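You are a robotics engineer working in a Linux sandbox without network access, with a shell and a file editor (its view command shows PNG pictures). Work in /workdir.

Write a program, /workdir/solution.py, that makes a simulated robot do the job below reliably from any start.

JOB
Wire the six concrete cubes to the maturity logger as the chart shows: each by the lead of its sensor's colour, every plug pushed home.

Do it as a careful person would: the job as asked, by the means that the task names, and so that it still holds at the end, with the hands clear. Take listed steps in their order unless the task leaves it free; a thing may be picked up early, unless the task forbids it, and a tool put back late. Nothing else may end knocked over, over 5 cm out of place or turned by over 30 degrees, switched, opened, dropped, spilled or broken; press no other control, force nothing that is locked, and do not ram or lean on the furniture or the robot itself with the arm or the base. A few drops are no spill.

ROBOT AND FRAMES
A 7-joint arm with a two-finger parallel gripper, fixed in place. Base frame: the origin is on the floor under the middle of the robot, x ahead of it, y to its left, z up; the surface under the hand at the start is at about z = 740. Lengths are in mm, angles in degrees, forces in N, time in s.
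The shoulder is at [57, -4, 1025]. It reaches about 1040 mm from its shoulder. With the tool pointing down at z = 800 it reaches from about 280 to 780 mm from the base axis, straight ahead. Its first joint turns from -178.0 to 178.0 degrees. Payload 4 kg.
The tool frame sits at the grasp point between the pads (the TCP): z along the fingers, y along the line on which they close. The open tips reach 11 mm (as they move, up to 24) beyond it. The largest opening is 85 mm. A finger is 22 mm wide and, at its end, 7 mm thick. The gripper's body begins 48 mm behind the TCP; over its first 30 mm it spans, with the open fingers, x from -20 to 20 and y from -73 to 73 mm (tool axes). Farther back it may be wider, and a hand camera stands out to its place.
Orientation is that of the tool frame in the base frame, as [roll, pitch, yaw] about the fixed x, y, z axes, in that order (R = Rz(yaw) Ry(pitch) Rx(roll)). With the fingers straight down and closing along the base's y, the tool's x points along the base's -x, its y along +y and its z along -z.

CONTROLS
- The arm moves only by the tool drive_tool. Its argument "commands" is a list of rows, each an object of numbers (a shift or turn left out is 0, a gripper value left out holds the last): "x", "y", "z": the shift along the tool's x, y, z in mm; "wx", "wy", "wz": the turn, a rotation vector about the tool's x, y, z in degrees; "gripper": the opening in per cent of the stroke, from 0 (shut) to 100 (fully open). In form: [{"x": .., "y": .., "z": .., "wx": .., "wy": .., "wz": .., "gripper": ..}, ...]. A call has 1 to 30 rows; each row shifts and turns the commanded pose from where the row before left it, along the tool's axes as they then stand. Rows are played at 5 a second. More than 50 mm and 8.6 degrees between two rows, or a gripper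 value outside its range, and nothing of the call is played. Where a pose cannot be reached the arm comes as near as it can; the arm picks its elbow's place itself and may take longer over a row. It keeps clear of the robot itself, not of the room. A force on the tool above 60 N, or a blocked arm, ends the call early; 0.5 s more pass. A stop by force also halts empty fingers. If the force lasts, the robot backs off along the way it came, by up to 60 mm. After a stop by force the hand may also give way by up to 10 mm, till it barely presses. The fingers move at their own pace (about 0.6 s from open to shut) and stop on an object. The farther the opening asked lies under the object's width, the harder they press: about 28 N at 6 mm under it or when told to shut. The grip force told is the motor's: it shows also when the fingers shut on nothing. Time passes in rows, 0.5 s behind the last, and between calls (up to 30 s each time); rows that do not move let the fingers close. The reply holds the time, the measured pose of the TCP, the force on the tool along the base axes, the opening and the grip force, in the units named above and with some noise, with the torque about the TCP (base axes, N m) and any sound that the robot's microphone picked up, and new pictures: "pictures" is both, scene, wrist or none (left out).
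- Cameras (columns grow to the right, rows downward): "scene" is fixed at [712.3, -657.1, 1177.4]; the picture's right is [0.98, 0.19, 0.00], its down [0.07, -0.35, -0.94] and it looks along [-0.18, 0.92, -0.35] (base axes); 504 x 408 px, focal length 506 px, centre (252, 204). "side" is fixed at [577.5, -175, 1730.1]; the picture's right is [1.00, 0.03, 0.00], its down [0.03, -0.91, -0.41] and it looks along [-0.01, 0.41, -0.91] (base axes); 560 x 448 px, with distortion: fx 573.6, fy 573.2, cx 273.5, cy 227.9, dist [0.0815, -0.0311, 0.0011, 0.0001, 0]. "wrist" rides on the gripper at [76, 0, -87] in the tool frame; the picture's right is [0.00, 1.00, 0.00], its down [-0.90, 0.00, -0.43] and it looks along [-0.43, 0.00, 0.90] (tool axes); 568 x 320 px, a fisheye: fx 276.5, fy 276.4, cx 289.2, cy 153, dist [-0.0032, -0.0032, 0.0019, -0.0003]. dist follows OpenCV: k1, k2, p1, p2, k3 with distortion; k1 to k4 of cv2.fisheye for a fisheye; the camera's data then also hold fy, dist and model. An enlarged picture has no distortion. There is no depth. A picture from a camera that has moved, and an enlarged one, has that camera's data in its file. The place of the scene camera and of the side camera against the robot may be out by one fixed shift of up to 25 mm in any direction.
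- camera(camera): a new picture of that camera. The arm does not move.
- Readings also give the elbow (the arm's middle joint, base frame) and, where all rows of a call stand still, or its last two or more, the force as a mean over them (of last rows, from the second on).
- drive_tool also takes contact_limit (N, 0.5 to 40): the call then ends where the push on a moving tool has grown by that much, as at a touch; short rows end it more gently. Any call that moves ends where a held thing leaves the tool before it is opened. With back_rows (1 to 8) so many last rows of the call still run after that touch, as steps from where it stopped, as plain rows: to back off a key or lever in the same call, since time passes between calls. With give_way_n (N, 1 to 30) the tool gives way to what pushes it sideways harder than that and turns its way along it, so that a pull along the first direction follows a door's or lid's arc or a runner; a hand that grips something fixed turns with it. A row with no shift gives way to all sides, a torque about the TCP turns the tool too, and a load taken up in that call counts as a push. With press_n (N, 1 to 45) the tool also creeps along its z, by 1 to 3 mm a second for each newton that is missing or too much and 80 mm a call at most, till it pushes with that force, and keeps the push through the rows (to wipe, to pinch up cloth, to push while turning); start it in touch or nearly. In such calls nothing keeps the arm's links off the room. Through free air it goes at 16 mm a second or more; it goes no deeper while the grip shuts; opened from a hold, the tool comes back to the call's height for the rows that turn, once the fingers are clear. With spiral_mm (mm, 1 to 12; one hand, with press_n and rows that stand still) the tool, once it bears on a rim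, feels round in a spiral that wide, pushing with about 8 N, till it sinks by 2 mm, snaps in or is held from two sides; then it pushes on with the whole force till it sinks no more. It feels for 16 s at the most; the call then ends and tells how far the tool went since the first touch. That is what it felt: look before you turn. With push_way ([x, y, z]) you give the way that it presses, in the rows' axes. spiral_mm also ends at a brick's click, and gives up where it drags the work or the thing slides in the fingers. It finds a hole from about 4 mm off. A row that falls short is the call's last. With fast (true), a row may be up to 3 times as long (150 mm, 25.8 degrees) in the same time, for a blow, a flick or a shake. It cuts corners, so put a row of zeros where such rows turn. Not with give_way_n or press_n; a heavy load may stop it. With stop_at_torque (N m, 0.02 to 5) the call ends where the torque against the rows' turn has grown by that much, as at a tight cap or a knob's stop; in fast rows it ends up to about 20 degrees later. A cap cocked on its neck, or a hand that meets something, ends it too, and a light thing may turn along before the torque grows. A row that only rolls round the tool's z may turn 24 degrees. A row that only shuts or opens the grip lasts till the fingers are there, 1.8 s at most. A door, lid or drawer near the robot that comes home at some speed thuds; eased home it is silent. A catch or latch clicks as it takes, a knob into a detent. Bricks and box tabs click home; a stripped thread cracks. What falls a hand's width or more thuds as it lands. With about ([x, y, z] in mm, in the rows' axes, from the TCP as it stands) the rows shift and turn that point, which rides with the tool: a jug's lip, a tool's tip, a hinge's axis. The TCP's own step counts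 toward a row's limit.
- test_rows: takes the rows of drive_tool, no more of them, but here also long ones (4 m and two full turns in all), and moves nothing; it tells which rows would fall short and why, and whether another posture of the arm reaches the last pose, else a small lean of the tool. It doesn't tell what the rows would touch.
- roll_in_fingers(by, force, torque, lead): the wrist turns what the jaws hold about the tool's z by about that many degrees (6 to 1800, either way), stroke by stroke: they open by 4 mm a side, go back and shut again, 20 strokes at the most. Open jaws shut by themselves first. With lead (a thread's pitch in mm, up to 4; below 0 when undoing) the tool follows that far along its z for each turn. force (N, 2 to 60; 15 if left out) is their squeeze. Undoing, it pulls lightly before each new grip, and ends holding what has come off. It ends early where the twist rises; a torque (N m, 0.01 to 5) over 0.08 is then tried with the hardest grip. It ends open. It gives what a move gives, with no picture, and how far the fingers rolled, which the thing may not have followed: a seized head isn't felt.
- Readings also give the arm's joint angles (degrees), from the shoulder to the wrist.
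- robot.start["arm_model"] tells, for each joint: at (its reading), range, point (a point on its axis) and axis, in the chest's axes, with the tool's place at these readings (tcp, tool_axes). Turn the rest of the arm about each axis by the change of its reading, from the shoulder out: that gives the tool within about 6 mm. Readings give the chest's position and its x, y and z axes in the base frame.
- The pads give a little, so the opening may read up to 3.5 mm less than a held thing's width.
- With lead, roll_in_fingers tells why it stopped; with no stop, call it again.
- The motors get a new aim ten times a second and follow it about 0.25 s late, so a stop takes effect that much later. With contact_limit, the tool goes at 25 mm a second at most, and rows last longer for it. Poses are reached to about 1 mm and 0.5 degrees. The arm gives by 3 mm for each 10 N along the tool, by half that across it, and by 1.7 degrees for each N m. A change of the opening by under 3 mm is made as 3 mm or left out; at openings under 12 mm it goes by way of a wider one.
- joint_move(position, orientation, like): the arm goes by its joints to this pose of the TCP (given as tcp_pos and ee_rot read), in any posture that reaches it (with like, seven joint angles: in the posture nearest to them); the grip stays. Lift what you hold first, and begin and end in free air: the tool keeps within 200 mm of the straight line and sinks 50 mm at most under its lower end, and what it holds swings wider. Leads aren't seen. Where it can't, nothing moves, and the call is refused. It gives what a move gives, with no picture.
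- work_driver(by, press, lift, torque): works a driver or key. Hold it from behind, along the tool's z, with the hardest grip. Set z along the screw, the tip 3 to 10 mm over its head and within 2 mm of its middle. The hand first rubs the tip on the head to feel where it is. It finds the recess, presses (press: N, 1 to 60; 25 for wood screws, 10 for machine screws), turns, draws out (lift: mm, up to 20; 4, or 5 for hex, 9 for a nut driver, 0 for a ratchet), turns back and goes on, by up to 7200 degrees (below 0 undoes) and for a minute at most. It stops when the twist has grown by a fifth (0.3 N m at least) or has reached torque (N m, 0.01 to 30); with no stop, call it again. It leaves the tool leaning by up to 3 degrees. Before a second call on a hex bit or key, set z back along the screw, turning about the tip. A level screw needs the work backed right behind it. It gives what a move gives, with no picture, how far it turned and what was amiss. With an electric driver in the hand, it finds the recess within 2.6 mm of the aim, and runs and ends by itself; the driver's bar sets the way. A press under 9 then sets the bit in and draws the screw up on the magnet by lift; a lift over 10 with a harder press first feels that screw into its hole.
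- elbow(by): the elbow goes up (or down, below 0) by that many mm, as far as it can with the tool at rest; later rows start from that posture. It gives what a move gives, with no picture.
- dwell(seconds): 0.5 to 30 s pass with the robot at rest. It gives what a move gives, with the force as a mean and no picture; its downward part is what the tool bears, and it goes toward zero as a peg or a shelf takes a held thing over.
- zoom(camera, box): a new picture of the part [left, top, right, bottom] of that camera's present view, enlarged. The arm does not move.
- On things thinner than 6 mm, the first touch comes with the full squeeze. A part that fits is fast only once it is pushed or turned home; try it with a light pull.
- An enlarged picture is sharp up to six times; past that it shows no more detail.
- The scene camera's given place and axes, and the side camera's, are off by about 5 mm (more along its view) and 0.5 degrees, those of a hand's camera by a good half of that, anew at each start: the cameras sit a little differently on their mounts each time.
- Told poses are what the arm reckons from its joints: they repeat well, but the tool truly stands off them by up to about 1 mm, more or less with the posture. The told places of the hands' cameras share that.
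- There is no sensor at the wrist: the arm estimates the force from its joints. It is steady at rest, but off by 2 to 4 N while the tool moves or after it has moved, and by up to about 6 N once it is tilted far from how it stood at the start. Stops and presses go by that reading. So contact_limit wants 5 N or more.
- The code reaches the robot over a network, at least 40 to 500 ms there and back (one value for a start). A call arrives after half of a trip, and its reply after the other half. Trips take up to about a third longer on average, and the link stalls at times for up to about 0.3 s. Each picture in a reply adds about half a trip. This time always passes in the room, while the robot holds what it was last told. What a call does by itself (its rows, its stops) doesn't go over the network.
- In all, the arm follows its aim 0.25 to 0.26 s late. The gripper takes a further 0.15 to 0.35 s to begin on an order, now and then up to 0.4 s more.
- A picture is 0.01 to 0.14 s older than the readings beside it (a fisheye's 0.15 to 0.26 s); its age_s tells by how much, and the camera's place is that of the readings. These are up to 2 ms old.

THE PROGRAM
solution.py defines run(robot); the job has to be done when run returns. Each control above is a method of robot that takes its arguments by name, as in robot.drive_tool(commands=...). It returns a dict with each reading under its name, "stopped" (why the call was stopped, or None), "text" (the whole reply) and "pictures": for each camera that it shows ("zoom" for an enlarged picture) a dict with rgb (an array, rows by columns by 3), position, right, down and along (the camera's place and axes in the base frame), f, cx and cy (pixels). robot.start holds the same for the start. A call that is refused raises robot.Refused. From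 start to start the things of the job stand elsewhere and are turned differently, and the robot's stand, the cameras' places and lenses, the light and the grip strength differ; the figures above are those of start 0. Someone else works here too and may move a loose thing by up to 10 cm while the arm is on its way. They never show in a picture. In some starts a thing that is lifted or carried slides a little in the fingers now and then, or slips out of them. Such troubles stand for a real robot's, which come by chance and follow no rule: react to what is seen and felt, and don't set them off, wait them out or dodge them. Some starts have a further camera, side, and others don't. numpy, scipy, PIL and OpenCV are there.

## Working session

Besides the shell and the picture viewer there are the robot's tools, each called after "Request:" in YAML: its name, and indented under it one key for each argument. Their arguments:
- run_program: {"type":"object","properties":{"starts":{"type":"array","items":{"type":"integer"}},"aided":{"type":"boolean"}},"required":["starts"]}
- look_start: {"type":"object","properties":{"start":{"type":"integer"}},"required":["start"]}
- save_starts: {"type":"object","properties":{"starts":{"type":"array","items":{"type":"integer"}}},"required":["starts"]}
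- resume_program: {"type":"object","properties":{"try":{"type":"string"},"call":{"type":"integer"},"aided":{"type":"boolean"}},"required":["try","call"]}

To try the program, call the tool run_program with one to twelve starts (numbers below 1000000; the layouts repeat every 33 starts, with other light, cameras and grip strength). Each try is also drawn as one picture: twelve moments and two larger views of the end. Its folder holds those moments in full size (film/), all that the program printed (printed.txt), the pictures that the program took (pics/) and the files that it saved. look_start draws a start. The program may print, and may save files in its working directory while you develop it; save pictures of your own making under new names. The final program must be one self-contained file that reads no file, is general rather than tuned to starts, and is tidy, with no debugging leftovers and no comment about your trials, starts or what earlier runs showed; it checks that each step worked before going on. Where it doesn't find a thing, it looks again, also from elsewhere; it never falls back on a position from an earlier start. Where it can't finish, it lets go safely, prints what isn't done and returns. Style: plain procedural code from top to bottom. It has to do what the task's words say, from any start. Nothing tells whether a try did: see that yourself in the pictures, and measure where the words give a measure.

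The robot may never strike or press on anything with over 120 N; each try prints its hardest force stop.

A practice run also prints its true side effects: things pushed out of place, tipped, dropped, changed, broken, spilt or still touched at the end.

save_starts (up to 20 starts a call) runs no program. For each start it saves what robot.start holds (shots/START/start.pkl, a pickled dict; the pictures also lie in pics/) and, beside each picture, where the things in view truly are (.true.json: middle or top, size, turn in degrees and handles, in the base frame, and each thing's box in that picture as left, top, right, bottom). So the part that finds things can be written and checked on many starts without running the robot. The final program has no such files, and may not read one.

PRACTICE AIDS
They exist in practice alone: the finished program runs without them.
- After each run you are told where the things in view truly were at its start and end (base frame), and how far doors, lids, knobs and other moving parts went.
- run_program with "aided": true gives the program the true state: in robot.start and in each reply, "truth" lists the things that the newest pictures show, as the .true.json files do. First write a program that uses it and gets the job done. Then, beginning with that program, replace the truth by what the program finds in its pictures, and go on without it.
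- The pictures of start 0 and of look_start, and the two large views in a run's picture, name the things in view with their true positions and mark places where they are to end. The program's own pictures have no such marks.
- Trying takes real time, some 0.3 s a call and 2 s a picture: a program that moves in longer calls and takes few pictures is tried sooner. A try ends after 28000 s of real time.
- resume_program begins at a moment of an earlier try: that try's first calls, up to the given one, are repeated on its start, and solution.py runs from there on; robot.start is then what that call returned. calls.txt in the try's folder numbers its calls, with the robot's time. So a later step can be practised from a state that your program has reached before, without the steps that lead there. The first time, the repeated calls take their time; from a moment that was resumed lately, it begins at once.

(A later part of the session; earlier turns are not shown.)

```bash
cd /workdir; cat dev/p2_see.py dev/p3_things.py dev/p4_chart.py
```

```text
# ---------------------------------------------------------------- seeing the logger

def orange_places(pictures):
    """Places where the pictures show the logger's orange, the largest patch first."""
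    found = []
    for picture in pictures:
        hsv = cv2.cvtColor(cv2.GaussianBlur(picture["rgb"], (3, 3), 0), cv2.COLOR_RGB2HSV)
        mask = cv2.morphologyEx(cv2.inRange(hsv, (8, 150, 60), (20, 255, 255)), cv2.MORPH_OPEN, np.ones((3, 3)))
        count, _, stats, middles = cv2.connectedComponentsWithStats(mask)
        for i in range(1, count):
            if sight_lines(picture, middles[i])[2] < -0.1:
                place = at_height(picture, middles[i], (BENCH_Z + LOGGER_TOP) / 2)
                area = stats[i, cv2.CC_STAT_AREA] * (np.linalg.norm(place - picture["position"]) / picture["f"]) ** 2
                if 250 < np.hypot(*place[:2]) < 850:
                    found.append((area, place))
    return [place for _, place in sorted(found, key=lambda item: -item[0])]


def socket_row(picture, near, half, angles):
    """The best match for six white rings in a row: its score, middle and heading."""
    grid = top_grid(np.array([*near[:2], LOGGER_TOP]), half, 1.0)
    grey = np.nan_to_num(sample(picture, grid).mean(2))
    radius = np.hypot(*np.mgrid[-13:14, -13:14])
    ring = cv2.GaussianBlur(((radius > 2.5) & (radius < RING_RADIUS)).astype(np.float32), (0, 0), 0.8)
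    match = np.pad(cv2.matchTemplate(grey, ring, cv2.TM_CCOEFF_NORMED), 13)
    match = cv2.dilate(np.clip(match, 0, 1), np.ones((3, 3)))
    best = (0.0, near, 0.0)
    for angle in angles:
        steps = np.round((np.arange(6)[:, None] - 2.5) * SOCKET_PITCH * level(-angle)[[1, 0]]).astype(int)
        score = np.mean([np.roll(match, step, (0, 1)) for step in steps], 0)
        if score.max() > best[0]:
            best = (score.max(), grid.reshape(-1, 3)[score.argmax()], angle)
    return best


def fit_circle(picture, near, radius, leeway):
    """A level circular edge of about this radius: its middle, its radius and the share of it seen."""
    spokes = level(np.arange(0, 360, 5.0))
    step = 0.15
    centre = np.array(near, float)
    for band in (leeway, leeway / 2, 1.2):
        radii = radius + np.arange(-band, band + step, step)
        colours = sample(picture, centre + spokes[:, None] * radii[None, :, None])
        colours = cv2.GaussianBlur(colours, (9, 1), 1.5)
        edges = np.nan_to_num(np.linalg.norm(np.gradient(colours, axis=1), axis=2))
        clear = edges.max(1) > max(1.0, 0.2 * np.percentile(edges.max(1), 80))
        if clear.sum() < 20:
            return centre, radius, 0.0
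        points = spokes[clear, :2] * radii[edges.argmax(1)][clear, None]
        fit = least_squares(lambda c: np.linalg.norm(points - c[:2], axis=1) - c[2], [0, 0, radius],
                            loss="cauchy", f_scale=0.25)
        centre[:2] += fit.x[:2]
    return centre, fit.x[2], np.sum(np.abs(fit.fun) < 0.4) / len(spokes)


def socket_places(middle, angle):
    return middle + (np.arange(6)[:, None] - 2.5) * SOCKET_PITCH * level(angle)


def ring_sighting(picture, middle, angle):
    """Which of the logger's rings show clearly, and at which pixels."""
    score, seen, _ = socket_row(picture, middle, 110, [angle])
    guess = seen if score > 0.6 and np.linalg.norm(seen - middle) < 15 else middle
    fits = [fit_circle(picture, place, RING_RADIUS, 4) for place in socket_places(guess, angle)]
    clear = [k for k, (_, radius, share) in enumerate(fits) if share > 0.6 and abs(radius - RING_RADIUS) < 0.7]
    return picture, clear, project(picture, np.array([fit[0] for fit in fits]))[clear]


def fit_logger(sightings, middle, angle):
    """The hand camera's mounting error and the logger's middle and heading, from several views."""
    def misfit(unknown):
        places = socket_places(unknown[6:9], unknown[9])
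        errors = [unknown[:3] / 20, unknown[3:6] / 2, [(unknown[8] - LOGGER_TOP) * 4]]
        for picture, clear, pixels in sightings:
            scale = np.linalg.norm(middle - picture["position"]) / picture["f"]
            errors.append((project(corrected(picture, unknown[:6]), places[clear]) - pixels).ravel() * scale)
        return np.concatenate(errors)

    fit = least_squares(misfit, np.r_[np.zeros(6), middle, angle], loss="soft_l1", f_scale=0.5)
    return fit.x[:6], fit.x[6:9], fit.x[9]


# ---------------------------------------------------------------- colours and outlines

def ramp(value, low, high):
    return np.clip((value - low) / (high - low), 0, 1)


def colour_shares(rgb, usual):
    """How much each pixel looks like each lead colour, and like black; 'usual' is the bench's brightness."""
    hue, saturation, value = np.moveaxis(cv2.cvtColor(rgb.astype(np.float32), cv2.COLOR_RGB2HSV), -1, 0)
    lit = ramp(value / usual, 0.3, 0.45)
    shares = {name: lit * ramp(np.abs(wrap(hue - own)), width + 8, width) * ramp(saturation, pale, pale + 0.12)
              for name, (own, width, pale) in HUES.items()}
    shares["white"] = ramp(saturation, 0.17, 0.09) * ramp(value / usual, 0.7, 0.9)
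    shares["black"] = ramp(value / usual, 0.62, 0.42) * ramp(saturation, 0.55, 0.4)
    return shares


def edge_directions(colours):
    """For each pixel the doubled angle of its edge, as a complex number of size 1 where the edge is clear."""
    colours = cv2.GaussianBlur(np.log(colours + 20), (0, 0), 0.8)
    slope = np.nan_to_num(np.gradient(colours, axis=1) - 1j * np.gradient(colours, axis=0))
    return (slope ** 2).sum(2) / ((np.abs(slope) ** 2).sum(2) + 6e-4)


def outline_match(edges, outline, normals):
    """How well an outline, given in pixels to the right and up, fits at each pixel."""
    reach = int(np.abs(outline).max()) + 2
    kernel = np.zeros((2 * reach + 1,) * 2, complex)
    columns, rows = np.round(outline[:, :2] * [1, -1]).astype(int).T + reach
    np.add.at(kernel, (rows, columns), np.exp(2j * np.radians(normals)) / len(outline))
    return (cv2.filter2D(edges.real.copy(), -1, kernel.real.copy(), borderType=cv2.BORDER_CONSTANT)
            + cv2.filter2D(edges.imag.copy(), -1, kernel.imag.copy(), borderType=cv2.BORDER_CONSTANT))


def peaks(score, least, apart):
    """The rows and columns of a map's peaks, the highest first."""
    score = score.astype(np.float32)
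    rows, columns = np.nonzero((score >= cv2.dilate(score, np.ones((apart, apart)))) & (score > least))
    order = np.argsort(-score[rows, columns])
    return rows[order], columns[order]


# ---------------------------------------------------------------- seeing the cubes

def sensors_in(picture, near, half):
    """The sensors round a place: discs with a dark hole. Each has its score, place and colour."""
    grid = top_grid(np.array([*near[:2], SENSOR_TOP]), half, 1.0)
    colours = sample(picture, grid)
    around = np.arange(0, 360, 3.0)
    disc = outline_match(edge_directions(colours), SENSOR_RADIUS * level(around), around)
    value = np.nan_to_num(colours.max(2))
    hole = 1 - cv2.erode(value, np.ones((5, 5))) / (cv2.blur(value, (17, 17)) + 1)
    score = disc * (0.6 + 0.4 * ramp(hole, 0.1, 0.35))
    found = []
    for row, column in zip(*peaks(score, 0.4, 41)):
        face = grid[row, column] + level(around)[:, None] * np.arange(8, 16)[:, None]
        rgb = np.nanmedian(sample(picture, face), (0, 1))
        found.append({"score": score[row, column], "place": grid[row, column], "rgb": rgb})
    return found


def colour_misfits(rgb):
    """How far a colour is from each lead colour."""
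    hue, saturation, _ = cv2.cvtColor(np.float32([[rgb]]), cv2.COLOR_RGB2HSV)[0, 0]
    misfits = {name: abs(wrap(hue - own)) / 30 + 2 * ramp(saturation, 0.25, 0.05) for name, (own, _, _) in HUES.items()}
    misfits["white"] = 8 * saturation
    return np.array([misfits[name] for name in COLOURS])


def cube_under(picture, sensor, angle):
    """The obstacle that the cube under a sensor makes, found by the edges of its top."""
    grid = top_grid(np.array([*sensor[:2], CUBE_TOP]), 95, 1.0)
    edges = edge_directions(sample(picture, grid))
    best = (-1.0, None, None)
    for facing in angle + np.arange(-44, 45, 2.0):
        normals = np.repeat(facing + np.arange(4) * 90, 45)
        outline = CUBE_SIDE / 2 * level(normals) + np.tile(np.arange(-44, 45, 2), 4)[:, None] * level(normals + 90)
        score = outline_match(edges, outline, normals)[75:116, 75:116]
        if score.max() > best[0]:
            best = (score.max(), grid[75:116, 75:116].reshape(-1, 3)[score.argmax()], facing)
    return block(best[1] - UP * CUBE_SIDE / 2, best[2], [CUBE_SIDE] * 3)


def hole_near(picture, near, leeway):
    """The socket's dark hole near a place, and how well it matches."""
    step, reach = 0.2, 35
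    grid = top_grid(near, leeway + reach * step, step)
    value = np.nan_to_num(sample(picture, grid).max(2))
    dark = np.hypot(*np.mgrid[-reach:reach + 1, -reach:reach + 1]) * step < HOLE_RADIUS
    match = cv2.matchTemplate(-value, cv2.GaussianBlur(dark.astype(np.float32), (0, 0), 2), cv2.TM_CCOEFF_NORMED)
    return grid[reach:-reach, reach:-reach].reshape(-1, 3)[match.argmax()], match.max()


# ---------------------------------------------------------------- reading the chart

def oblongs(mask):
    """The left and right ends, in pixels, of the three largest oblong patches in a mask."""
    mask = cv2.morphologyEx(mask.astype(np.uint8), cv2.MORPH_OPEN, np.ones((7, 7)))
    found = []
    for outline in sorted(cv2.findContours(mask, cv2.RETR_EXTERNAL, cv2.CHAIN_APPROX_NONE)[0], key=len, reverse=True):
        box = cv2.minAreaRect(outline)
        if cv2.contourArea(outline) > 0.7 * np.prod(box[1]) and 2 < max(box[1]) / min(box[1]) < 7:
            corners = np.array(sorted(cv2.boxPoints(box).tolist())) + 0.5
            found.append(corners.reshape(2, 2, 2).mean(1))
    return found[:3]


def swatches_in(picture):
    """The chart's coloured swatches, top row first: one oblong of each colour, in a close column."""
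    shares = colour_shares(picture["rgb"], np.median(picture["rgb"].max(2)))
    columns = [np.array(column) for column in product(*[oblongs(shares[name] > 0.5) for name in HUES])]
    if not columns:
        return []
    column = min(columns, key=lambda ends: ends[:, :, 0].std(0).sum() + 0.2 * ends[:, :, 1].std(0).sum())
    return sorted(zip(HUES, column), key=lambda item: item[1][:, 1].mean())


def on_chart(stand, right, up):
    """Points on the chart, whose lower edge has its middle and heading in 'stand'."""
    axes = Rotation.from_euler("ZX", [stand[2], -CHART_LEAN], degrees=True).as_matrix()
    right, up = np.broadcast_arrays(right, up)
    return np.array([stand[0], stand[1], BENCH_Z]) + right[..., None] * axes[:, 0] + up[..., None] * axes[:, 2]


def glyph(ink):
    """A mask of a digit, cut to its outline and brought to a common size."""
    left, top, width, height = cv2.boundingRect(ink)
    cut = cv2.resize(ink[top:top + height, left:left + width].astype(np.float32), (16, 24), interpolation=cv2.INTER_AREA)
    cut = cv2.GaussianBlur(cut, (0, 0), 1.0)
    return (cut - cut.mean()).ravel() / (cut.std() * np.sqrt(cut.size) + 1e-9)


def read_chart(picture, angle):
    """Each colour's channel and where the chart stands; None if it doesn't read clearly."""
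    swatches = swatches_in(picture)
    if not swatches:
        return None
    pixels = np.array([ends for _, ends in swatches])
    ends = SWATCH_COLUMN + np.array([-0.5, 0.5]) * SWATCH_SIZE[0]
    guess = [*at_height(picture, pixels[-1, 0], BENCH_Z + CHART_ROWS[-1])[:2], angle]
    fits = [least_squares(lambda stand: (project(picture, on_chart(stand, ends, np.delete(CHART_ROWS, gap)[:, None]))
                                         - pixels).ravel(), guess) for gap in range(6)]
    white_row = int(np.argmin([fit.cost for fit in fits]))
    stand, names = fits[white_row].x, [name for name, _ in swatches]
    names.insert(white_row, "white")

    glyphs = []
    for height in CHART_ROWS:
        cell = on_chart(stand, DIGIT_COLUMN + np.arange(-40, 40, 0.5), height - np.arange(-24, 24, 0.5)[:, None])
        grey = np.nan_to_num(sample(picture, cell).mean(2))
        ink = (grey < (np.median(grey) + np.percentile(grey, 1)) / 2).astype(np.uint8)
        _, labels, stats, middles = cv2.connectedComponentsWithStats(ink)
        tall = [i for i in range(1, len(stats)) if 32 < stats[i, cv2.CC_STAT_HEIGHT] < 70]
        if not tall:
            return None
        glyphs.append(glyph((labels == min(tall, key=lambda i: np.linalg.norm(middles[i] - [80, 48]))).astype(np.uint8)))
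    drawn = [glyph(cv2.polylines(np.zeros((110, 80), np.uint8), [np.int32(pen) * 5 + 12], False, 1, 13)) for pen in DIGITS]
    likeness = np.array(glyphs) @ np.array(drawn).T
    rows, digits = linear_sum_assignment(-likeness)
    if likeness[rows, digits].min() < 0.6 or fits[white_row].cost > 200:
        return None
    return {name: int(digit) + 1 for name, digit in zip(names, digits)}, stand
```

```bash
cd /workdir; cat dev/p5_plugs.py dev/p6_survey.py
```

```text
# ---------------------------------------------------------------- seeing the plugs

def patch(back, front, inner, outer):
    """Points [along, across] on both sides of a plug's axis."""
    across = np.arange(inner, outer + 0.1)
    return np.stack(np.meshgrid(np.arange(back, front + 0.1), np.r_[-across, across]), -1).reshape(-1, 2)


PLUG_PATTERN = {"barrel": patch(BARREL_BACK + 1, BARREL_FRONT - 1, 0.5, 5),
                "beside": np.vstack([patch(BARREL_BACK, BARREL_FRONT, 7, 9), patch(BARREL_FRONT + 1, BARREL_FRONT + 4, 3, 7),
                                     patch(BARREL_BACK - 4, BARREL_BACK - 1, 0.5, 7)]),
                "boot": patch(BOOT_END + 2, BARREL_BACK - 1, 0.5, 2),
                "beside boot": patch(BOOT_END, BARREL_BACK - 2, 6, 8)}


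def plug_score(mean_over, own, black):
    """How much like a plug something is, from the means of two maps over the parts of the pattern."""
    body = mean_over(own, "barrel") - mean_over(own, "beside")
    boot = mean_over(black, "boot") - 0.6 * mean_over(black, "beside boot")
    return body * (0.5 + 0.5 * np.clip(boot, 0, 1))


def shares_of(picture):
    return colour_shares(picture["rgb"], np.percentile(picture["rgb"].max(2), 65))


def score_at(picture, own, black, place, pin):
    """The score for a plug at a place, with its pin along a direction."""
    across = np.cross(pin, place - picture["position"])
    axes = np.array([pin, across / np.linalg.norm(across)])
    return plug_score(lambda image, part: np.nan_to_num(sample(picture, place + PLUG_PATTERN[part][None] @ axes, image)).mean(),
                      own, black)


def plugs_in(picture, colour, near, half):
    """The plugs of a colour that lie level round a place, the clearest first."""
    shares = shares_of(picture)
    grid = top_grid(near, half, 1.0)
    own, black = (np.nan_to_num(sample(picture, grid, shares[name])) for name in (colour, "black"))
    headings = np.arange(0, 360, 10.0)
    scores = []
    for way in headings:
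        def mean_over(image, part):
            columns, rows = np.round(PLUG_PATTERN[part] @ level(np.array([way, way + 90]))[:, :2] * [1, -1]).astype(int).T + 28
            kernel = np.zeros((57, 57), np.float32)
            np.add.at(kernel, (rows, columns), 1 / len(rows))
            return cv2.filter2D(image, -1, kernel, borderType=cv2.BORDER_CONSTANT)
        scores.append(plug_score(mean_over, own, black))

    found = []
    for row, column in list(zip(*peaks(np.max(scores, 0), 0.2, 15)))[:5]:
        start = np.array([*grid[row, column, :2], headings[np.argmax([score[row, column] for score in scores])]])
        fit = minimize(lambda p: -score_at(picture, shares[colour], shares["black"], np.array([*p[:2], near[2]]), level(p[2])),
                       start, method="Nelder-Mead",
                       options={"initial_simplex": start + np.diag([1.0, 1.0, 4.0, 0.0])[:, :3], "xatol": 0.1, "fatol": 0.01})
        found.append({"colour": colour, "score": -fit.fun, "place": np.array([*fit.x[:2], near[2]]), "heading": fit.x[2]})
    return sorted(found, key=lambda plug: -plug["score"])


# ---------------------------------------------------------------- the survey

def find_logger(job):
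    """Find the logger, set the bench's frame by it and measure the hand camera's mounting error."""
    around = [520 * level(way) + UP * LOGGER_TOP for way in (0.0, 35.0, -35.0, 70.0, -70.0)]
    for place in orange_places(job["robot"].start["pictures"].values())[:3] + around:
        place = place + 50 * level(heading(place))
        score, middle, angle = socket_row(look_at(job, place, 380, 300), place, 260, np.arange(0, 180, 1.5))
        if score > 0.7:
            break
    else:
        return False
    if level(angle + 90) @ (middle - job["arm"]["shoulder"]) < 0:
        angle += 180
    place_logger(job, middle, angle)
    bearing = heading(middle - job["arm"]["shoulder"])
    views = ((0, 0, 330), (-100, 0, 230), (-50, -20, 240), (0, 35, 260), (50, -20, 240), (100, 0, 230))
    sightings = [ring_sighting(look_at(job, middle, distance, 110, slope, bearing + turn), middle, angle)
                 for turn, slope, distance in views]
    job["camera error"], middle, angle = fit_logger(sightings, middle, angle)
    place_logger(job, middle, angle)
    log(job, "logger", score, middle, angle, job["camera error"], [len(s[1]) for s in sightings], to_bench(job, job["arm"]["shoulder"]))  # DEV
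    return True


def place_logger(job, middle, angle):
    job.update(origin=middle * [1, 1, 0], angle=angle, bench=np.c_[level(angle), level(angle + 90), UP])
    job["obstacles"].update(logger=bench_block(job, [-106, -50, BENCH_Z], [106, 50, LOGGER_TOP]),
                            feet=bench_block(job, [-12, -70, BENCH_Z], [12, 70, BENCH_Z + 7]),
                            wall=bench_block(job, [-900, -900, 0], [-610, 900, 2000]))
    job["walls"] = [job["obstacles"]["wall"]]
    job["obstacles"]["cubes"] = bench_block(job, [-520, -60, BENCH_Z], [520, 70, SENSOR_TOP])


def place_cube(job, colour, picture, sensor):
    job["sensors"][colour] = hole_near(picture, sensor, 4)[0]
    job["obstacles"][colour, "cube"] = cube_under(picture, job["sensors"][colour], job["angle"])
    job["obstacles"][colour, "sensor"] = block(job["sensors"][colour] - 8 * UP, job["angle"], [34, 34, 16])


def find_cubes(job):
    """Find the six sensors, tell their colours apart and note where their cubes stand."""
    seen = []
    for along, away, slope in ((-300, 10, 0), (300, 10, 0), (-220, 30, 20), (220, 30, 20), (-420, 60, 10), (420, 60, 10)):
        place = from_bench(job, [along, away, SENSOR_TOP])
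        picture = look_at(job, place, 320, 220, slope, job["angle"] + 90)
        for sensor in sensors_in(picture, place, 240):
            if sensor["score"] > 0.55 and hole_near(picture, sensor["place"], 4)[1] > 0.8:
                if all(np.linalg.norm(sensor["place"] - other["place"]) > 50 for other in seen):
                    seen.append(dict(sensor, picture=picture))
        if len(seen) >= 6:
            seen = sorted(seen, key=lambda sensor: -sensor["score"])[:6]
            for sensor, colour in zip(*linear_sum_assignment([colour_misfits(sensor["rgb"]) for sensor in seen])):
                place_cube(job, COLOURS[colour], seen[sensor]["picture"], seen[sensor]["place"])
            del job["obstacles"]["cubes"]
            log(job, "cubes", {c: to_bench(job, p)[:2].round().tolist() for c, p in job["sensors"].items()})  # DEV
            return True
    return False


def find_chart(job):
    """Read the chart and note where it stands."""
    for along, distance, slope in ((0, 440, 55), (-120, 400, 60), (120, 400, 60), (0, 550, 50), (0, 360, 65)):
        place = from_bench(job, [along, 410, BENCH_Z + 130])
        found = read_chart(look_at(job, place, distance, 280, slope, job["angle"] + 90), job["angle"])
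        if found:
            job["channels"], stand = found
            centre = on_chart(stand, 0.0, CHART_SIZE[1] / 2)
            job["obstacles"]["chart"] = block(centre + 40 * level(stand[2] + 90) - 23 * UP, stand[2],
                                              [CHART_SIZE[0] + 10, 100, CHART_SIZE[1] + 10], CHART_LEAN)
            log(job, "chart", job["channels"], to_bench(job, [*stand[:2], 0]))  # DEV
            return True
    return False
```

```bash
cd /workdir; cat dev/p7_pick.py dev/p8_plug.py dev/p9_dev.py
```

```text
# ---------------------------------------------------------------- taking a plug

def clutter_map(picture, centre, half, own=None):
    """A map of where leads lie on the bench, leaving out one plug's own outline."""
    grid = top_grid(np.array([*centre[:2], BENCH_Z + 3]), half, 1.0)
    shares = {name: sample(picture, grid, share) for name, share in shares_of(picture).items()}
    unseen = np.isnan(shares.pop("black"))
    disc = cv2.getStructuringElement(cv2.MORPH_ELLIPSE, (17, 17))
    shares["white"] = cv2.morphologyEx(np.nan_to_num(shares["white"]), cv2.MORPH_TOPHAT, disc)
    taken = np.nan_to_num(np.max(list(shares.values()), 0)) > 0.5
    taken = cv2.morphologyEx(taken.astype(np.uint8), cv2.MORPH_OPEN, np.ones((2, 2))) > 0
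    if own is not None:
        shown = at_height(picture, project(picture, own["place"]), BENCH_Z + 3)
        along, across = np.moveaxis((grid - shown) @ level(np.array([own["heading"], own["heading"] + 90])).T, -1, 0)
        taken &= (np.abs(along) > 30) | (np.abs(across) > PLUG_RADIUS + 2)
    gaps = cv2.distanceTransform((~taken & ~unseen).astype(np.uint8), cv2.DIST_L2, 5)
    return {"corner": grid[0, 0], "gaps": gaps}


def gaps_at(clutter, points):
    """How far points are from the nearest lead."""
    index = np.round((points[..., :2] - clutter["corner"][:2]) * [1, -1]).astype(int)
    inside = ((index >= 0) & (index < len(clutter["gaps"]))).all(-1)
    index = np.clip(index, 0, len(clutter["gaps"]) - 1)
    return clutter["gaps"][index[..., 1], index[..., 0]] * inside


def pad_corners(opening):
    return np.array([(x, y, PAD_END) for x in (-PAD_HALF, PAD_HALF) for y in (-opening / 2 - 6, opening / 2 + 6)])


def grasp_poses(place, facing, tilt, roll, opening):
    """Poses with the pads' lower ends round a place and just touching the bench."""
    facing, tilt, roll = np.broadcast_arrays(facing, tilt, roll)
    pinch = np.stack([-8 * np.clip(tilt / 25, -1, 1), 0 * tilt, 0 * tilt + PAD_END - 4], -1)
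    poses = pose_with(pinch, place, facing, tilt, roll)
    poses[..., 2] += BENCH_Z - in_base(poses, pad_corners(opening))[..., 2].min(-1)
    return poses


def crowding(clutter, poses, opening):
    """The share of the fingers' way down and inwards that runs over a lead."""
    along, across = combinations(np.arange(-10, 11, 4), np.arange(7, opening / 2 + 8, 2.5))
    ways = level(poses[:, 3:4] + [0, 90])
    middles = in_base(poses, pad_corners(0))
    weights = np.exp(-(middles[..., 2:] - middles[..., 2:].min(1, keepdims=True)) / 8)
    middles = (middles * weights).sum(1) / weights.sum(1)
    points = middles[:, None] + np.c_[np.r_[along, along], np.r_[across, -across]] @ ways
    return (gaps_at(clutter, points) < 1).mean(1)


def reachable(job, poses, spare):
    """Which poses the arm can take and also come down to from above."""
    return spare_at(dict(job, flipped=False), poses, [0, HOVER]).max(1) > spare


def habit(job, poses):
    """A cost that favours the grasp over which the hand already stands, and shuns those like one that failed."""
    cost = 12.0 * (miss(job, shifted(poses, UP * HOVER)) > 70)
    for failed in job["failed"]:
        apart = np.linalg.norm(poses[:, :3] - failed[:3], axis=1) + 0.4 * np.abs(wrap(poses[:, 3:] - failed[3:])).sum(1)
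        cost += 4 * np.maximum(20 - apart, 0)
    return cost


def plugging_grasp(job, plug, clutter):
    """The grasp from behind in which a plug can be pushed home, if there is reach and room for it."""
    turn, behind = combinations([0, -8, 8, -16, 16], [9, 7.5, 11])
    poses = grasp_poses(plug["place"] - behind[:, None] * level(plug["heading"]), plug["heading"] + turn, PICK_TILT, 0, OPENING)
    crowd, room = crowding(clutter, poses, OPENING), hand_room(job, poses, OPENING)
    good = reachable(job, poses, 3) & (room > 4) & (crowd < 0.04)
    cost = np.abs(turn) + 2 * np.abs(behind - 9) + 300 * crowd + np.maximum(12 - room, 0) + habit(job, poses)
    good &= cost < 60
    if not good.any():
        return None
    return {"pose": poses[good][cost[good].argmin()], "opening": OPENING, "plugging": True, "cost": cost[good].min()}


def fetching_grasp(job, plug, clutter):
    """Any grasp in which a plug can be moved to a better place."""
    best = None
    for opening, turns in ((OPENING, [0, -10, 10]), (32, [-20, 20, -30, 30]), (40, [-40, 40])):
        turn, about, tilt, roll, behind = combinations(turns, [0, 180], np.arange(-30, 56, 10), np.arange(-21, 22, 7), [9, 3, -4])
        poses = grasp_poses(plug["place"] - behind[:, None] * level(plug["heading"]),
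                            plug["heading"] + turn + about, tilt, roll, opening)
        cost = 50 + 0.02 * turn ** 2 + 0.12 * roll ** 2 + 0.1 * np.abs(tilt - 15) + 0.3 * np.abs(behind - 3)
        good = reachable(job, poses, 3)
        poses, cost = poses[good], cost[good]
        if good.any():
            room = hand_room(job, poses, opening)
            cost += 150 * crowding(clutter, poses, opening) + 2 * np.maximum(12 - room, 0) + 1000 * (room < 3)
            cost += habit(job, poses)
            if cost.min() < (best["cost"] if best else 1000):
                best = {"pose": poses[cost.argmin()], "opening": opening, "plugging": False, "cost": cost.min()}
    return best


def grasp_for(job, plug, picture):
    clutter = clutter_map(picture, plug["place"], 50, plug)
    return plugging_grasp(job, plug, clutter) or fetching_grasp(job, plug, clutter)


def hidden(job, picture, place):
    """Whether something that stands on the bench is between the camera and a place."""
    line = np.linspace(place, picture["position"], 80)
    return room_for(line, 0.0, job["obstacles"].values()) < 0


def loose_plugs(job, picture, colour, near, half):
    plugs = plugs_in(picture, colour, np.array([*near[:2], PLUG_Z]), half)
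    return [plug for plug in plugs if plug["score"] > 0.55 and not hidden(job, picture, plug["place"])]


def find_plugs(job, colour):
    """Loose plugs of a colour and the picture that shows them, looking from one place after another."""
    for along, away, distance in SEARCH_VIEWS:
        place = from_bench(job, [along, away, PLUG_Z])
        picture = look_at(job, place, distance, 0.62 * distance)
        if (along, away, distance) == SEARCH_VIEWS[0]:
            job["clutter"] = clutter_map(picture, place, 260)
        plugs = loose_plugs(job, picture, colour, place, 0.7 * distance)
        if plugs:
            return plugs, picture
    return [], None


def held_as(plug, pose):
    """A plug's middle and pin in the tool's frame once the fingers have shut on it at a pose."""
    axes = hand_axes(pose)
    along = np.cross([0, 1, 0], UP @ axes)
    along *= np.sign(along @ (level(plug["heading"]) @ axes)) / np.linalg.norm(along)
    return {"colour": plug["colour"], "middle": (plug["place"] - pose[:3]) @ axes * [1, 0, 1], "pin": along, "pose": pose}


def come_over(job, plug, grasp, hole):
    """Bring the open fingers over a plug and look again from there, till the grasp stands."""
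    for _ in range(4):
        flip_wrist(job, grasp["plugging"] and better_flipped(job, held_as(plug, grasp["pose"]), hole))
        if not travel(job, shifted(grasp["pose"], UP * HOVER), onward=HOVER):
            job["failed"].append(grasp["pose"])
            break
        if job["reading"]["gripper_width"] < 55:
            set_fingers(job, 60)
        picture = close_up(job, plug["place"], 65)
        plugs = loose_plugs(job, picture, plug["colour"], plug["place"], 60)
        log(job, " near", [(round(p["score"], 2), (p["place"] - plug["place"]).round(1)[:2].tolist(), round(wrap(p["heading"] - plug["heading"]))) for p in plugs])  # DEV
        if not plugs:
            job["failed"].append(grasp["pose"])
            break
        plug, planned = min(plugs, key=lambda other: np.linalg.norm(other["place"] - plug["place"])), grasp
        grasp = grasp_for(job, plug, picture)
        if not grasp:
            break
        if miss(job, shifted(grasp["pose"], UP * HOVER)) < 70 and grasp["plugging"] <= planned["plugging"]:
            return plug, grasp
    return None, None


def take(job, plug, grasp):
    """Lower the fingers round a plug, shut them and lift it. Tells how it is held, or None."""
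    pose = grasp["pose"]
    if go(job, shifted(pose, UP * HOVER), opening=grasp["opening"]) and go(job, shifted(pose, UP * 16), step=20):
        go(job, shifted(pose, UP * -3), step=2.5, contact_limit=6)
    height = present_pose(job)[2] - pose[2]
    width = 0.0
    if height < (2.0 if grasp["plugging"] else 5.0):
        go(job, shifted(pose, UP * (min(height, 1.5) + 1.2 if height < 2 else height + 0.5)))
        width = set_fingers(job, 0)
    log(job, " take", grasp["plugging"], "touch", height, "width", width, "miss", miss(job, pose))  # DEV
    if not 9 < width < (13.5 if grasp["plugging"] else 26):
        job["failed"].append(pose)
        let_go(job, grasp["opening"], UP * HOVER)
        return None
    held = held_as(plug, present_pose(job))
    go(job, shifted(present_pose(job), UP * 35), step=15)
    return held


def let_go(job, opening, away):
    set_fingers(job, opening)
    go(job, shifted(present_pose(job), away), step=15)


def holding(job):
    return job["reading"]["gripper_width"] > 8


def free_spot(job, held, anchor):
    """The pose in which to lay a held plug down so that it can be taken from behind, and how it will then lie."""
    taken = held["pose"]
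    place, way = in_base(taken, [held["middle"]])[0], heading(hand_axes(taken) @ held["pin"])
    along, away, turn = combinations(np.arange(-260, 261, 20), np.arange(90, 291, 20), np.arange(-180, 180, 15))
    spots = from_bench(job, np.c_[along, away, 0 * turn + PLUG_Z])
    poses = pose_with(held["middle"], spots, taken[3] + turn, taken[4], taken[5])
    poses[:, 2] = taken[2]
    cost = 0.08 * np.linalg.norm(spots - place, axis=1) + 0.2 * np.abs(turn)
    gaps = gaps_at(job["clutter"], spots[:, None] + np.array([-25, -9, 5, 22])[:, None] * level(way + turn)[:, None])
    cost += 3 * np.maximum([15, 32, 25, 15] - gaps, 0).sum(1)
    if anchor is not None:
        cost += np.maximum(np.linalg.norm(spots - anchor, axis=1) - 350, 0)
    cheap = np.argsort(cost)[:3000]
    poses, spots, ways, cost = poses[cheap], spots[cheap], way + turn[cheap], cost[cheap]
    later = [grasp_poses(spots - 9 * level(ways), ways + off, PICK_TILT, 0, OPENING) for off in (0, -12, 12)]
    cost += 1000 * (spare_at(job, poses, [0, HOVER]).max(1) < 3) + 500 * ~reachable(job, later[0], 8)
    cost += sum(20 * ~reachable(job, grasps, 5) for grasps in later[1:])
    cheap = np.argsort(cost)[:600]
    cost = cost[cheap] + 20 * np.maximum(15 - hand_room(job, poses[cheap], 32), 0)
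    cost += sum(weight * np.maximum(15 - hand_room(job, grasps[cheap], OPENING), 0) for weight, grasps in zip((10, 1, 1), later))
    best = cheap[cost.argmin()]
    log(job, " spot", to_bench(job, spots[best])[:2], "turn", wrap(ways[best] - way), "cost", cost.min())  # DEV
    return poses[best], {"colour": held["colour"], "place": spots[best], "heading": ways[best]}


def lay_down(job, held, anchor):
    """Carry a held plug to a free spot and leave it there. Tells how it should now lie, or None."""
    pose, plug = free_spot(job, held, anchor)
    there = travel(job, shifted(pose, UP * 15), 800, 15) and holding(job)
    if there:
        go(job, shifted(pose, UP * 0.5), step=4, contact_limit=8)
    log(job, " laid", there, miss(job, pose), job["reading"]["gripper_width"])  # DEV
    let_go(job, 28, UP * HOVER)
    return plug if there else None


# ---------------------------------------------------------------- plugging in

def socket_place(job, colour, end):
    if end == "sensor":
        return job["sensors"][colour]
    return socket_places(from_bench(job, [0, 0, LOGGER_TOP]), job["angle"])[job["channels"][colour] - 1]


def plugging_pose(job, held, hole):
    """The pose with the held plug upright and its tip at a hole, the hand on the side away from the leads."""
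    tilt = -np.degrees(np.arctan2(held["pin"][0], held["pin"][2]))
    facing = job["angle"] + np.arange(-180, 180, 5.0)
    poses = pose_with(held["middle"] + PIN_TIP * held["pin"], hole, facing, tilt)
    spare = spare_at(job, poses, [-16, 30]).max(1)
    lowest = shifted(poses, UP * -14)
    room = hand_room(job, lowest, 18)
    cost = 0.2 * np.abs(wrap(facing - heading(hole - from_bench(job, [0, 600, 0]))))
    cost += 2 * np.maximum(7 - spare, 0) + 2 * np.maximum(8 - room, 0) + 1000 * ((spare < 1.5) | (room < -1))
    cost += np.clip(5 - hand_room(job, lowest, 18, job["stems"]), 0, 15)
    return poses[cost.argmin()]


def better_flipped(job, held, hole):
    """Whether the wrist has to be flipped for the hand to turn the short way from a grasp to a hole."""
    costs = []
    for flipped in (False, True):
        trial = dict(job, flipped=flipped)
        start, goal = shifted(held["pose"], UP * 35), shifted(plugging_pose(trial, held, hole), UP * 30)
        spare = spare_at(trial, held["pose"], [0, HOVER])[0]
        joints = postures(trial, start)[0][0, spare.argmax()]
        costs.append(route(trial, start, joints, goal, wrap(goal[3] - start[3]), CARRY_HEIGHT, 45)[0]
                     + 200 * max(2 - spare.max(), 0) + 40 * (flipped != job["flipped"]))
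    log(job, " flip", np.round(costs))  # DEV
    return bool(costs[1] < costs[0])


def feel_for_hole(job, pose):
    """Set the pin down at one point after another round a pose till it sinks in; True if it did."""
    for along, across in POKES:
        aim, now = shifted(pose, along * level(pose[3]) + across * level(pose[3] + 90)), present_pose(job)
        go(job, shifted(now, UP * max(pose[2] + 3 - now[2], 2)), shifted(aim, UP * 4), step=12)
        go(job, shifted(aim, UP * -16), step=1.6, contact_limit=12)
        depth = pose[2] - present_pose(job)[2]
        log(job, " poke", along, across, "depth", depth, job["reading"]["gripper_width"])  # DEV
        if (along, across) == (0, 0) or depth > 5.5: close_up(job, in_base(pose, [[10, 0, 25]])[0], 40)  # DEV
        if not holding(job):
            break
        if depth > 5.5:
            return True
    return False


def press_on_shoulder(job, held, clicks):
    """Move the fingers from the barrel of a plug that stands in its socket to its boot and push till it clicks."""
    now = present_pose(job)
    shoulder = in_base(now, [held["middle"] + BARREL_BACK * held["pin"]])[0]
    pose = pose_with([PAD_HALF, 0, PAD_END], shoulder + 3 * UP, *now[3:])
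    down = (-UP @ hand_axes(pose)).tolist()
    for _ in range(3):
        set_fingers(job, 19)
        go(job, pose, step=10)
        width = set_fingers(job, 0)
        if width > 9:
            pose = shifted(pose, UP * 3)
        elif width > 2:
            go(job, shifted(pose, UP * -30), step=2.5, contact_limit=32)
            log(job, " push", width, "click", job["clicks"] - clicks, "sunk", pose[2] - present_pose(job)[2], np.round(job["reading"]["wrist_force"]))  # DEV
            if job["clicks"] == clicks:
                note(job, job["robot"].drive_tool(commands=[{"x": 0.0}] * 8, press_n=45, push_way=down))
                log(job, " PRESS", "click", job["clicks"] - clicks, "sunk", pose[2] - present_pose(job)[2], np.round(job["reading"]["wrist_force"]))  # DEV
        if not 4 < width < 9: log(job, " BOOT", width)  # DEV
        close_up(job, shoulder - 10 * UP, 40)  # DEV
        if job["clicks"] > clicks or width < 2:
            break


def push_home(job, held, end):
    """Carry a held plug to its socket and push it in; True if it clicked."""
    colour, clicks = held["colour"], job["clicks"]
    hole = socket_place(job, colour, end)
    pose = plugging_pose(job, held, hole)
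    if not (travel(job, shifted(pose, UP * 30), CARRY_HEIGHT, 45) and holding(job)):
        log(job, " CARRY FAILED", job["reading"]["gripper_width"])  # DEV
        return False
    picture = close_up(job, hole + 30 * UP, 50)
    seen, match = hole_near(picture, hole, 3 if end == "logger" else 6)
    log(job, " hole", "facing", wrap(pose[3] - job["angle"]), match, (seen - hole) @ level(np.array([pose[3], pose[3] + 90])).T, "width", job["reading"]["gripper_width"])  # DEV
    job["held"] = held  # DEV
    if match > 0.72:
        pose = shifted(pose, seen - hole)
    if not feel_for_hole(job, pose):
        go(job, shifted(pose, UP * 40), step=10)
        return False
    if job["clicks"] == clicks:
        press_on_shoulder(job, held, clicks)
    let_go(job, 20, -45 * hand_axes(pose)[:, 2])
    if job["clicks"] == clicks:
        return False
    job["plugged"].add((colour, end))
    job["obstacles"][colour, end, "plug"] = block(hole + 19 * UP, job["angle"], [11, 11, 38])
    job["stems"].append(block(hole + 45 * UP, job["angle"], [8, 8, 90]))
    job["cables"].append(block(hole + 40 * UP, job["angle"], [70, 70, 80]))
    return True


def choose_plug(job, colour):
    """The loose plug of a colour that is most hemmed in, as the other will be pulled about, and a grasp for it."""
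    plugs, picture = find_plugs(job, colour)
    plugs = sorted(plugs[:2], key=lambda plug: room_for(plug["place"][None], 0.0, job["obstacles"].values()))
    for plug in plugs:
        grasp = grasp_for(job, plug, picture)
        log(job, colour, [(round(p["score"], 2), to_bench(job, p["place"])[:2].round().tolist(), round(wrap(p["heading"] - job["angle"]))) for p in plugs], grasp and (round(grasp["cost"]), np.round(wrap(grasp["pose"][3:] - [plug["heading"], 0, 0])).tolist()))  # DEV
        if grasp:
            return plug, grasp
    return None, None


def connect(job, colour, end):
    """Put a loose plug of a colour into the logger or the sensor, trying again where a step fails."""
    other = "sensor" if end == "logger" else "logger"
    anchor = socket_place(job, colour, other) if (colour, other) in job["plugged"] else None
    laid, job["failed"] = None, []
    log(job, "==", colour, end)  # DEV
    for _ in range(6):
        if laid:
            pose = grasp_poses(laid["place"] - 9 * level(laid["heading"]), laid["heading"], PICK_TILT, 0, OPENING)
            plug, grasp, laid = laid, {"pose": pose, "plugging": True}, None
        else:
            plug, grasp = choose_plug(job, colour)
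            if not plug:
                return False
        plug, grasp = come_over(job, plug, grasp, socket_place(job, colour, end))
        held = plug and take(job, plug, grasp)
        if held and grasp["plugging"] and push_home(job, held, end):
            return True
        if held and holding(job) and job["reading"]["gripper_force"] > 5:
            laid = lay_down(job, held, anchor)
    return False


def run(robot):
    job = {"robot": robot, "reading": robot.start, "arm": arm_sizes(robot.start), "camera error": np.zeros(6),
           "flipped": False, "clicks": 0, "obstacles": {}, "walls": [], "cables": [], "stems": [], "sensors": {}, "plugged": set()}
    job["lens"] = lens_in_tool(job)
    for step, thing in ((find_logger, "logger"), (find_cubes, "six cubes"), (find_chart, "chart")):
        if not step(job):
            print(f"Nothing is wired: the {thing} could not be made out.")
            return
    spans = {colour: np.linalg.norm(socket_place(job, colour, "sensor") - job["origin"]) for colour in COLOURS}
    order = sorted(COLOURS, key=spans.get)
    ends = [(colour, end) for colour in order[:4] for end in ("logger", "sensor")]
    ends += [(colour, end) for end in ("logger", "sensor") for colour in order[4:]]
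    for colour, end in ends:
        if not connect(job, colour, end):
            print(f"Not done: the {colour} lead is not in its {end}.")
    for along in (-300, 0, 300):  # DEV
        look_at(job, from_bench(job, [along, 40, CUBE_TOP]), 340, 200, 20)  # DEV
    print("plugged", len(job["plugged"]), "t", job["reading"]["t"])  # DEV


def log(job, *items):
    def short(v):
        if isinstance(v, (float, np.floating)): return '%.2f' % v
        if isinstance(v, np.ndarray): return str(np.round(v, 1).tolist())
        return str(v).replace('np.float64', '').replace('np.float32', '')
    with open('log.txt', 'a') as f:
        print('%.0f #%d' % (job['reading']['t'], job.get('n', 0)), *map(short, items), file=f)


def keep(job, picture):
    import pickle
    job['n'] = job.get('n', 0) + 1
    meta = {k: v for k, v in picture.items() if k != 'rgb'}
    state = {k: v for k, v in job.items() if k not in ('robot', 'reading', 'lens', 'clutter')}
    with open('meta.pkl', 'ab') as f:
        pickle.dump((job['n'], meta, present_pose(job), state), f)
```

View /workdir/runs/011_start15/film.png

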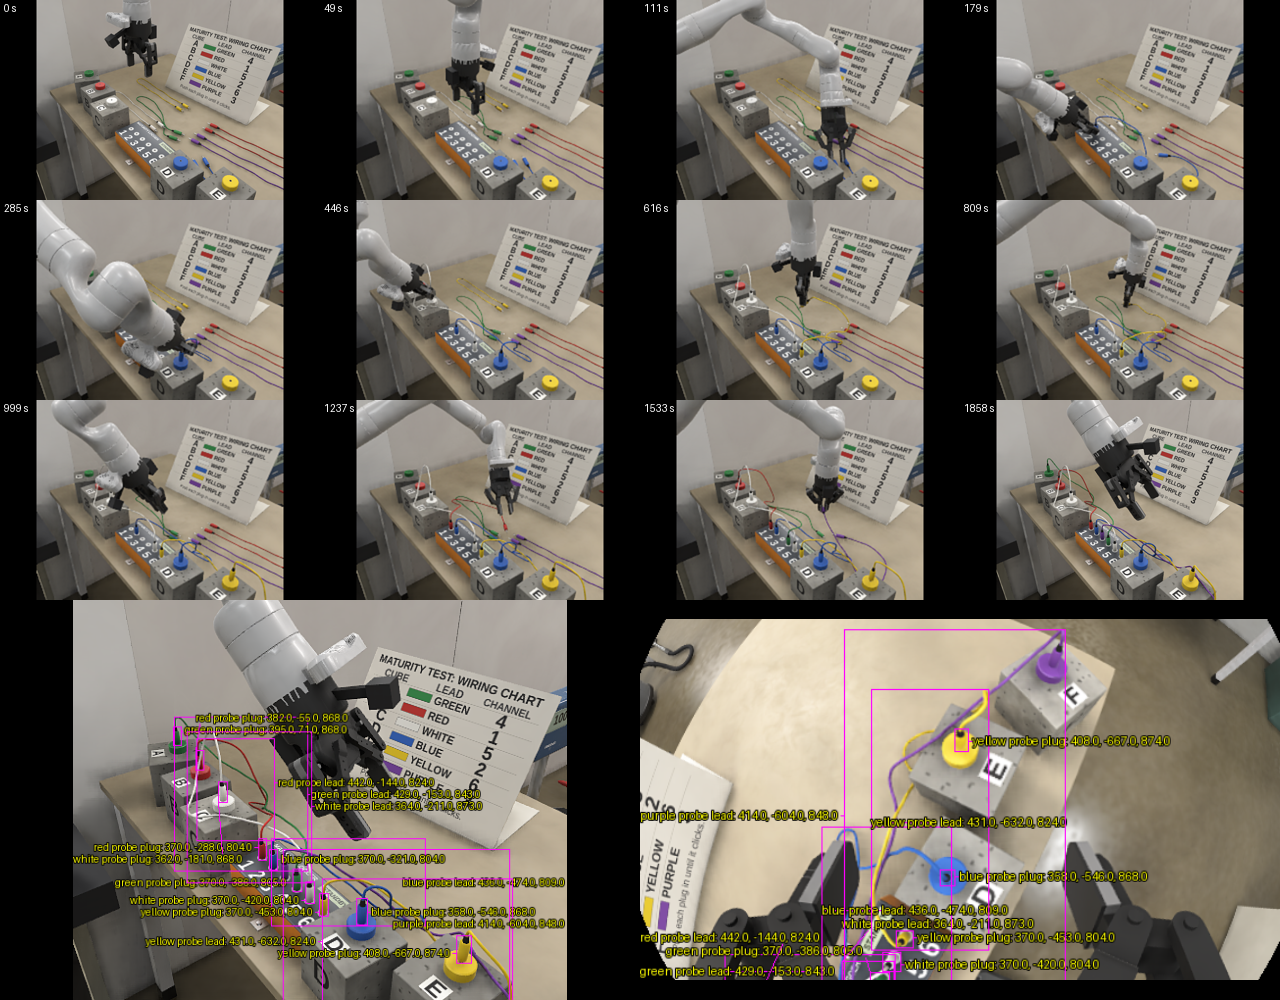

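```bash
cd /workdir; ls runs/011_start15 runs/011_start15/film; cat runs/011_start15/printed.txt; cat dev/lg.sh dev/ins.py dev/multi.py dev/rp.py dev/lay.py dev/x2.py
```

```text
runs/011_start15:
calls.txt
film
film.png
log.txt
meta.pkl
pics
printed.txt
solution.py

runs/011_start15/film:
00_0s.png
01_49s.png
02_111s.png
03_179s.png
04_285s.png
05_446s.png
06_616s.png
07_809s.png
08_999s.png
09_1237s.png
10_1533s.png
11_1858s.png
Not done: the yellow lead is not in its logger.
Not done: the yellow lead is not in its sensor.
plugged 10 t 1857.7
#!/bin/bash
# lg.sh RUN START [from to]
sed -n "${3:-1},${4:-999}p" /workdir/runs/$(printf %03d $1)_start$2/log.txt | sed 's/\.0\([],)]\)/\1/g; s/((\([0-9.]*\)),/(\1,/g; s/, /,/g; s/stopped in row [0-9]*: //; s/; the commanded pose is now the measured one//' | cut -c1-220
import sys,glob,re
for run in sorted(glob.glob('/workdir/runs/%s_start*'%sys.argv[1].zfill(3))):
    s=run.split('start')[1]
    if len(sys.argv)>2 and s not in sys.argv[2:]: continue
    out='';cur=''
    for l in open(run+'/log.txt'):
        w=l.split();l=l.replace(', ',',').replace('.0,',',').replace('.0]',']')
        v=l.split()
        if w[2]=='==': cur=w[3][0]+w[4][0].upper()
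        if w[2]=='hole': out+='\n%s%s %s f%d m%s %s'%(s,w[1],cur,float(v[4]),v[5][1:],v[6])
        if w[2]=='poke': out+=' d%.1f'%float(w[6])
        if w[2]=='push': out+=' |w%s c%s s%.1f'%(v[3][:3],v[5],float(v[7]))
        if w[2]=='PRESS': out+=' P c%s s%.1f %s'%(v[4],float(v[6]),v[7])
        if w[2]=='BOOT': out+=' B%.0f'%float(v[3])
    print(out[1:])
import sys,glob,cv2,numpy as np
from mont import mont
# multi.py RUN cols scale s:n-m ...
ims=[]
for a in sys.argv[4:]:
    s,r=a.split(':');run='/workdir/runs/%s_start%s'%(sys.argv[1].zfill(3),s)
    fs=sorted(glob.glob(run+'/pics/*zoom.png'),key=lambda f:int(f.split('/')[-1].split('_')[0]))
    for part in r.split(','):
        x,*y=part.split('-')
        for n in range(int(x),int(y[0] if y else x)+1):
            i=cv2.imread(fs[n-1]);cv2.putText(i,'%s#%d'%(s,n),(5,i.shape[0]-15),0,1.5,(255,0,255),3);ims.append(i)
mont(ims,'/workdir/dev/a.png',int(sys.argv[2]),float(sys.argv[3]))
from ds import *
def metas(run,s):
    d='/workdir/runs/%03d_start%s'%(run,s);f=open(d+'/meta.pkl','rb');M={}
    fs=sorted(glob.glob(d+'/pics/*zoom.png'),key=lambda f:int(f.split('/')[-1].split('_')[0]))
    try:
        while 1:
            n,meta,pose,st=pickle.load(f);M[n]=(meta,pose,st,fs[n-1])
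    except EOFError: pass
    return M
def pic(M,n,corr=True):
    meta,pose,st,f=M[n];p=dict(meta,rgb=cv2.imread(f)[...,::-1].copy())
    return corrected(p,st['camera error']) if corr else p
from ds import *
def truth(s):
    T=[]
    for f in glob.glob('shots/%d/pics/*.true.json'%s):
        for x in json.load(open(f))['things']:
            if not any(x['name']==y['name'] and x.get('centre')==y.get('centre') for y in T): T.append(x)
    return T
def jobs():
    if os.path.exists('dev/jobs.pkl'): return pickle.load(open('dev/jobs.pkl','rb'))
    out={}
    for s,(P,fr) in load().items():
        st=pickle.load(open('shots/%d/start.pkl'%s,'rb'))
        job={'arm':arm_sizes(st),'reading':{k:v for k,v in st.items() if k!='pictures'},'obstacles':{},'sensors':{},'plugged':set(),'walls':[]}
        place_logger(job,fr['origin']+UP*LOGGER_TOP,fr['angle'])
        job['walls']=[job['obstacles']['wall']]
        job['channels']=dict(green=4,red=1,white=5,blue=2,yellow=6,purple=3)
        for k,(c,u) in enumerate(zip('green red white blue yellow purple'.split(),[-445,-315,-184,190,317,446])):
            p=P['row%d'%(k>2)];near=from_bench(job,[u,0,SENSOR_TOP])
            f=min(sensors_in(p,near,90) or [{'place':near}],key=lambda x:np.linalg.norm(x['place']-near))
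            place_cube(job,c,p,f['place'])
        job['obstacles']['chart']=bench_block(job,[-330,370,740],[330,600,1010])
        job['plugs']=[]
        T=truth(s)
        for x in T:
            if x['name'].endswith('plug'):
                c=x['name'].split()[0];p=np.array(x['centre']);h=x['yaw']+90
                side=1 if c in('white','green','yellow') else -1
                if level(h)@level(job['angle'])*side<0: h+=180
                job['plugs'].append({'colour':c,'place':np.array([*p[:2],PLUG_Z]),'heading':wrap(h)})
        out[s]=job
    pickle.dump(out,open('dev/jobs.pkl','wb'));return out
if __name__=='__main__':
    for s,job in jobs().items():
        print(s,to_bench(job,job['arm']['shoulder'])[:2].round(),{c[0]:to_bench(job,p)[:2].round().astype(int).tolist() for c,p in job['sensors'].items()})
        print('   ',[(p['colour'][0],*to_bench(job,p['place'])[:2].round().astype(int).tolist(),int(wrap(p['heading']-job['angle']))) for p in sorted(job['plugs'],key=lambda p:p['colour'])])

def keep(job, picture): pass

def run(robot):
    job = {"robot": robot, "reading": robot.start, "arm": arm_sizes(robot.start), "camera error": np.zeros(6), "clicks": 0}
    job["reading"] = robot.drive_tool(commands=[{'x': 0.0}], pictures='wrist'); job['lens'] = lens_in_tool(job)
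    pose = shifted(present_pose(job), -30 * UP); print(pose)
    for along in (0, 1.5, -1.5):
        aim = shifted(pose, along * level(pose[3]))
        go(job, shifted(aim, UP * 4), step=12); go(job, shifted(aim, UP * -16), step=1.6, contact_limit=12)
        depth = pose[2] - present_pose(job)[2]; print('depth', depth, present_pose(job) - aim, job['reading']['wrist_force'], job['reading']['stopped'])
        if depth > 5.5: break
    now = present_pose(job); ways = np.array([level(now[3]), level(now[3] + 90), UP]); axes = hand_axes(now)
    pin = np.array([np.sin(np.radians(40)), 0, np.cos(np.radians(40))])
    shoulder = in_base(now, [MIDDLE + BARREL_BACK * pin])[0]
    def shots():
        c = robot.camera(camera='scene')['pictures']['scene']; x, y = project(c, shoulder - 12 * UP)
        robot.zoom(camera='scene', box=[float(x - 34), float(y - 34), float(x + 34), float(y + 34)])
    shots()
    set_fingers(job, 19); shots()
    g = pose_with([PAD_HALF, 0, PAD_END], shoulder + 3 * UP, *now[3:])
    go(job, g, step=10); print('boot', set_fingers(job, 0)); shots()
    f0 = np.array(robot.dwell(seconds=0.5)['wrist_force']); print(f0)
    total = np.zeros(3)
    for k, step in enumerate(STEPS):
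        total += step
        r = note(job, robot.drive_tool(commands=[dict(zip('xyz', map(float, (step @ ways) @ axes)))] + [{'x': 0.0}] * 3))
        d = present_pose(job) - g
        print(total, (ways @ d[:3]).round(1), '%.1f' % d[4], (ways @ (r['wrist_force'] - f0)).round(1), r['gripper_width'], r.get('heard') or '', r['stopped'] or '')
        if k == 4: shots()
        if r['stopped'] or job['clicks']: break
    shots()
```

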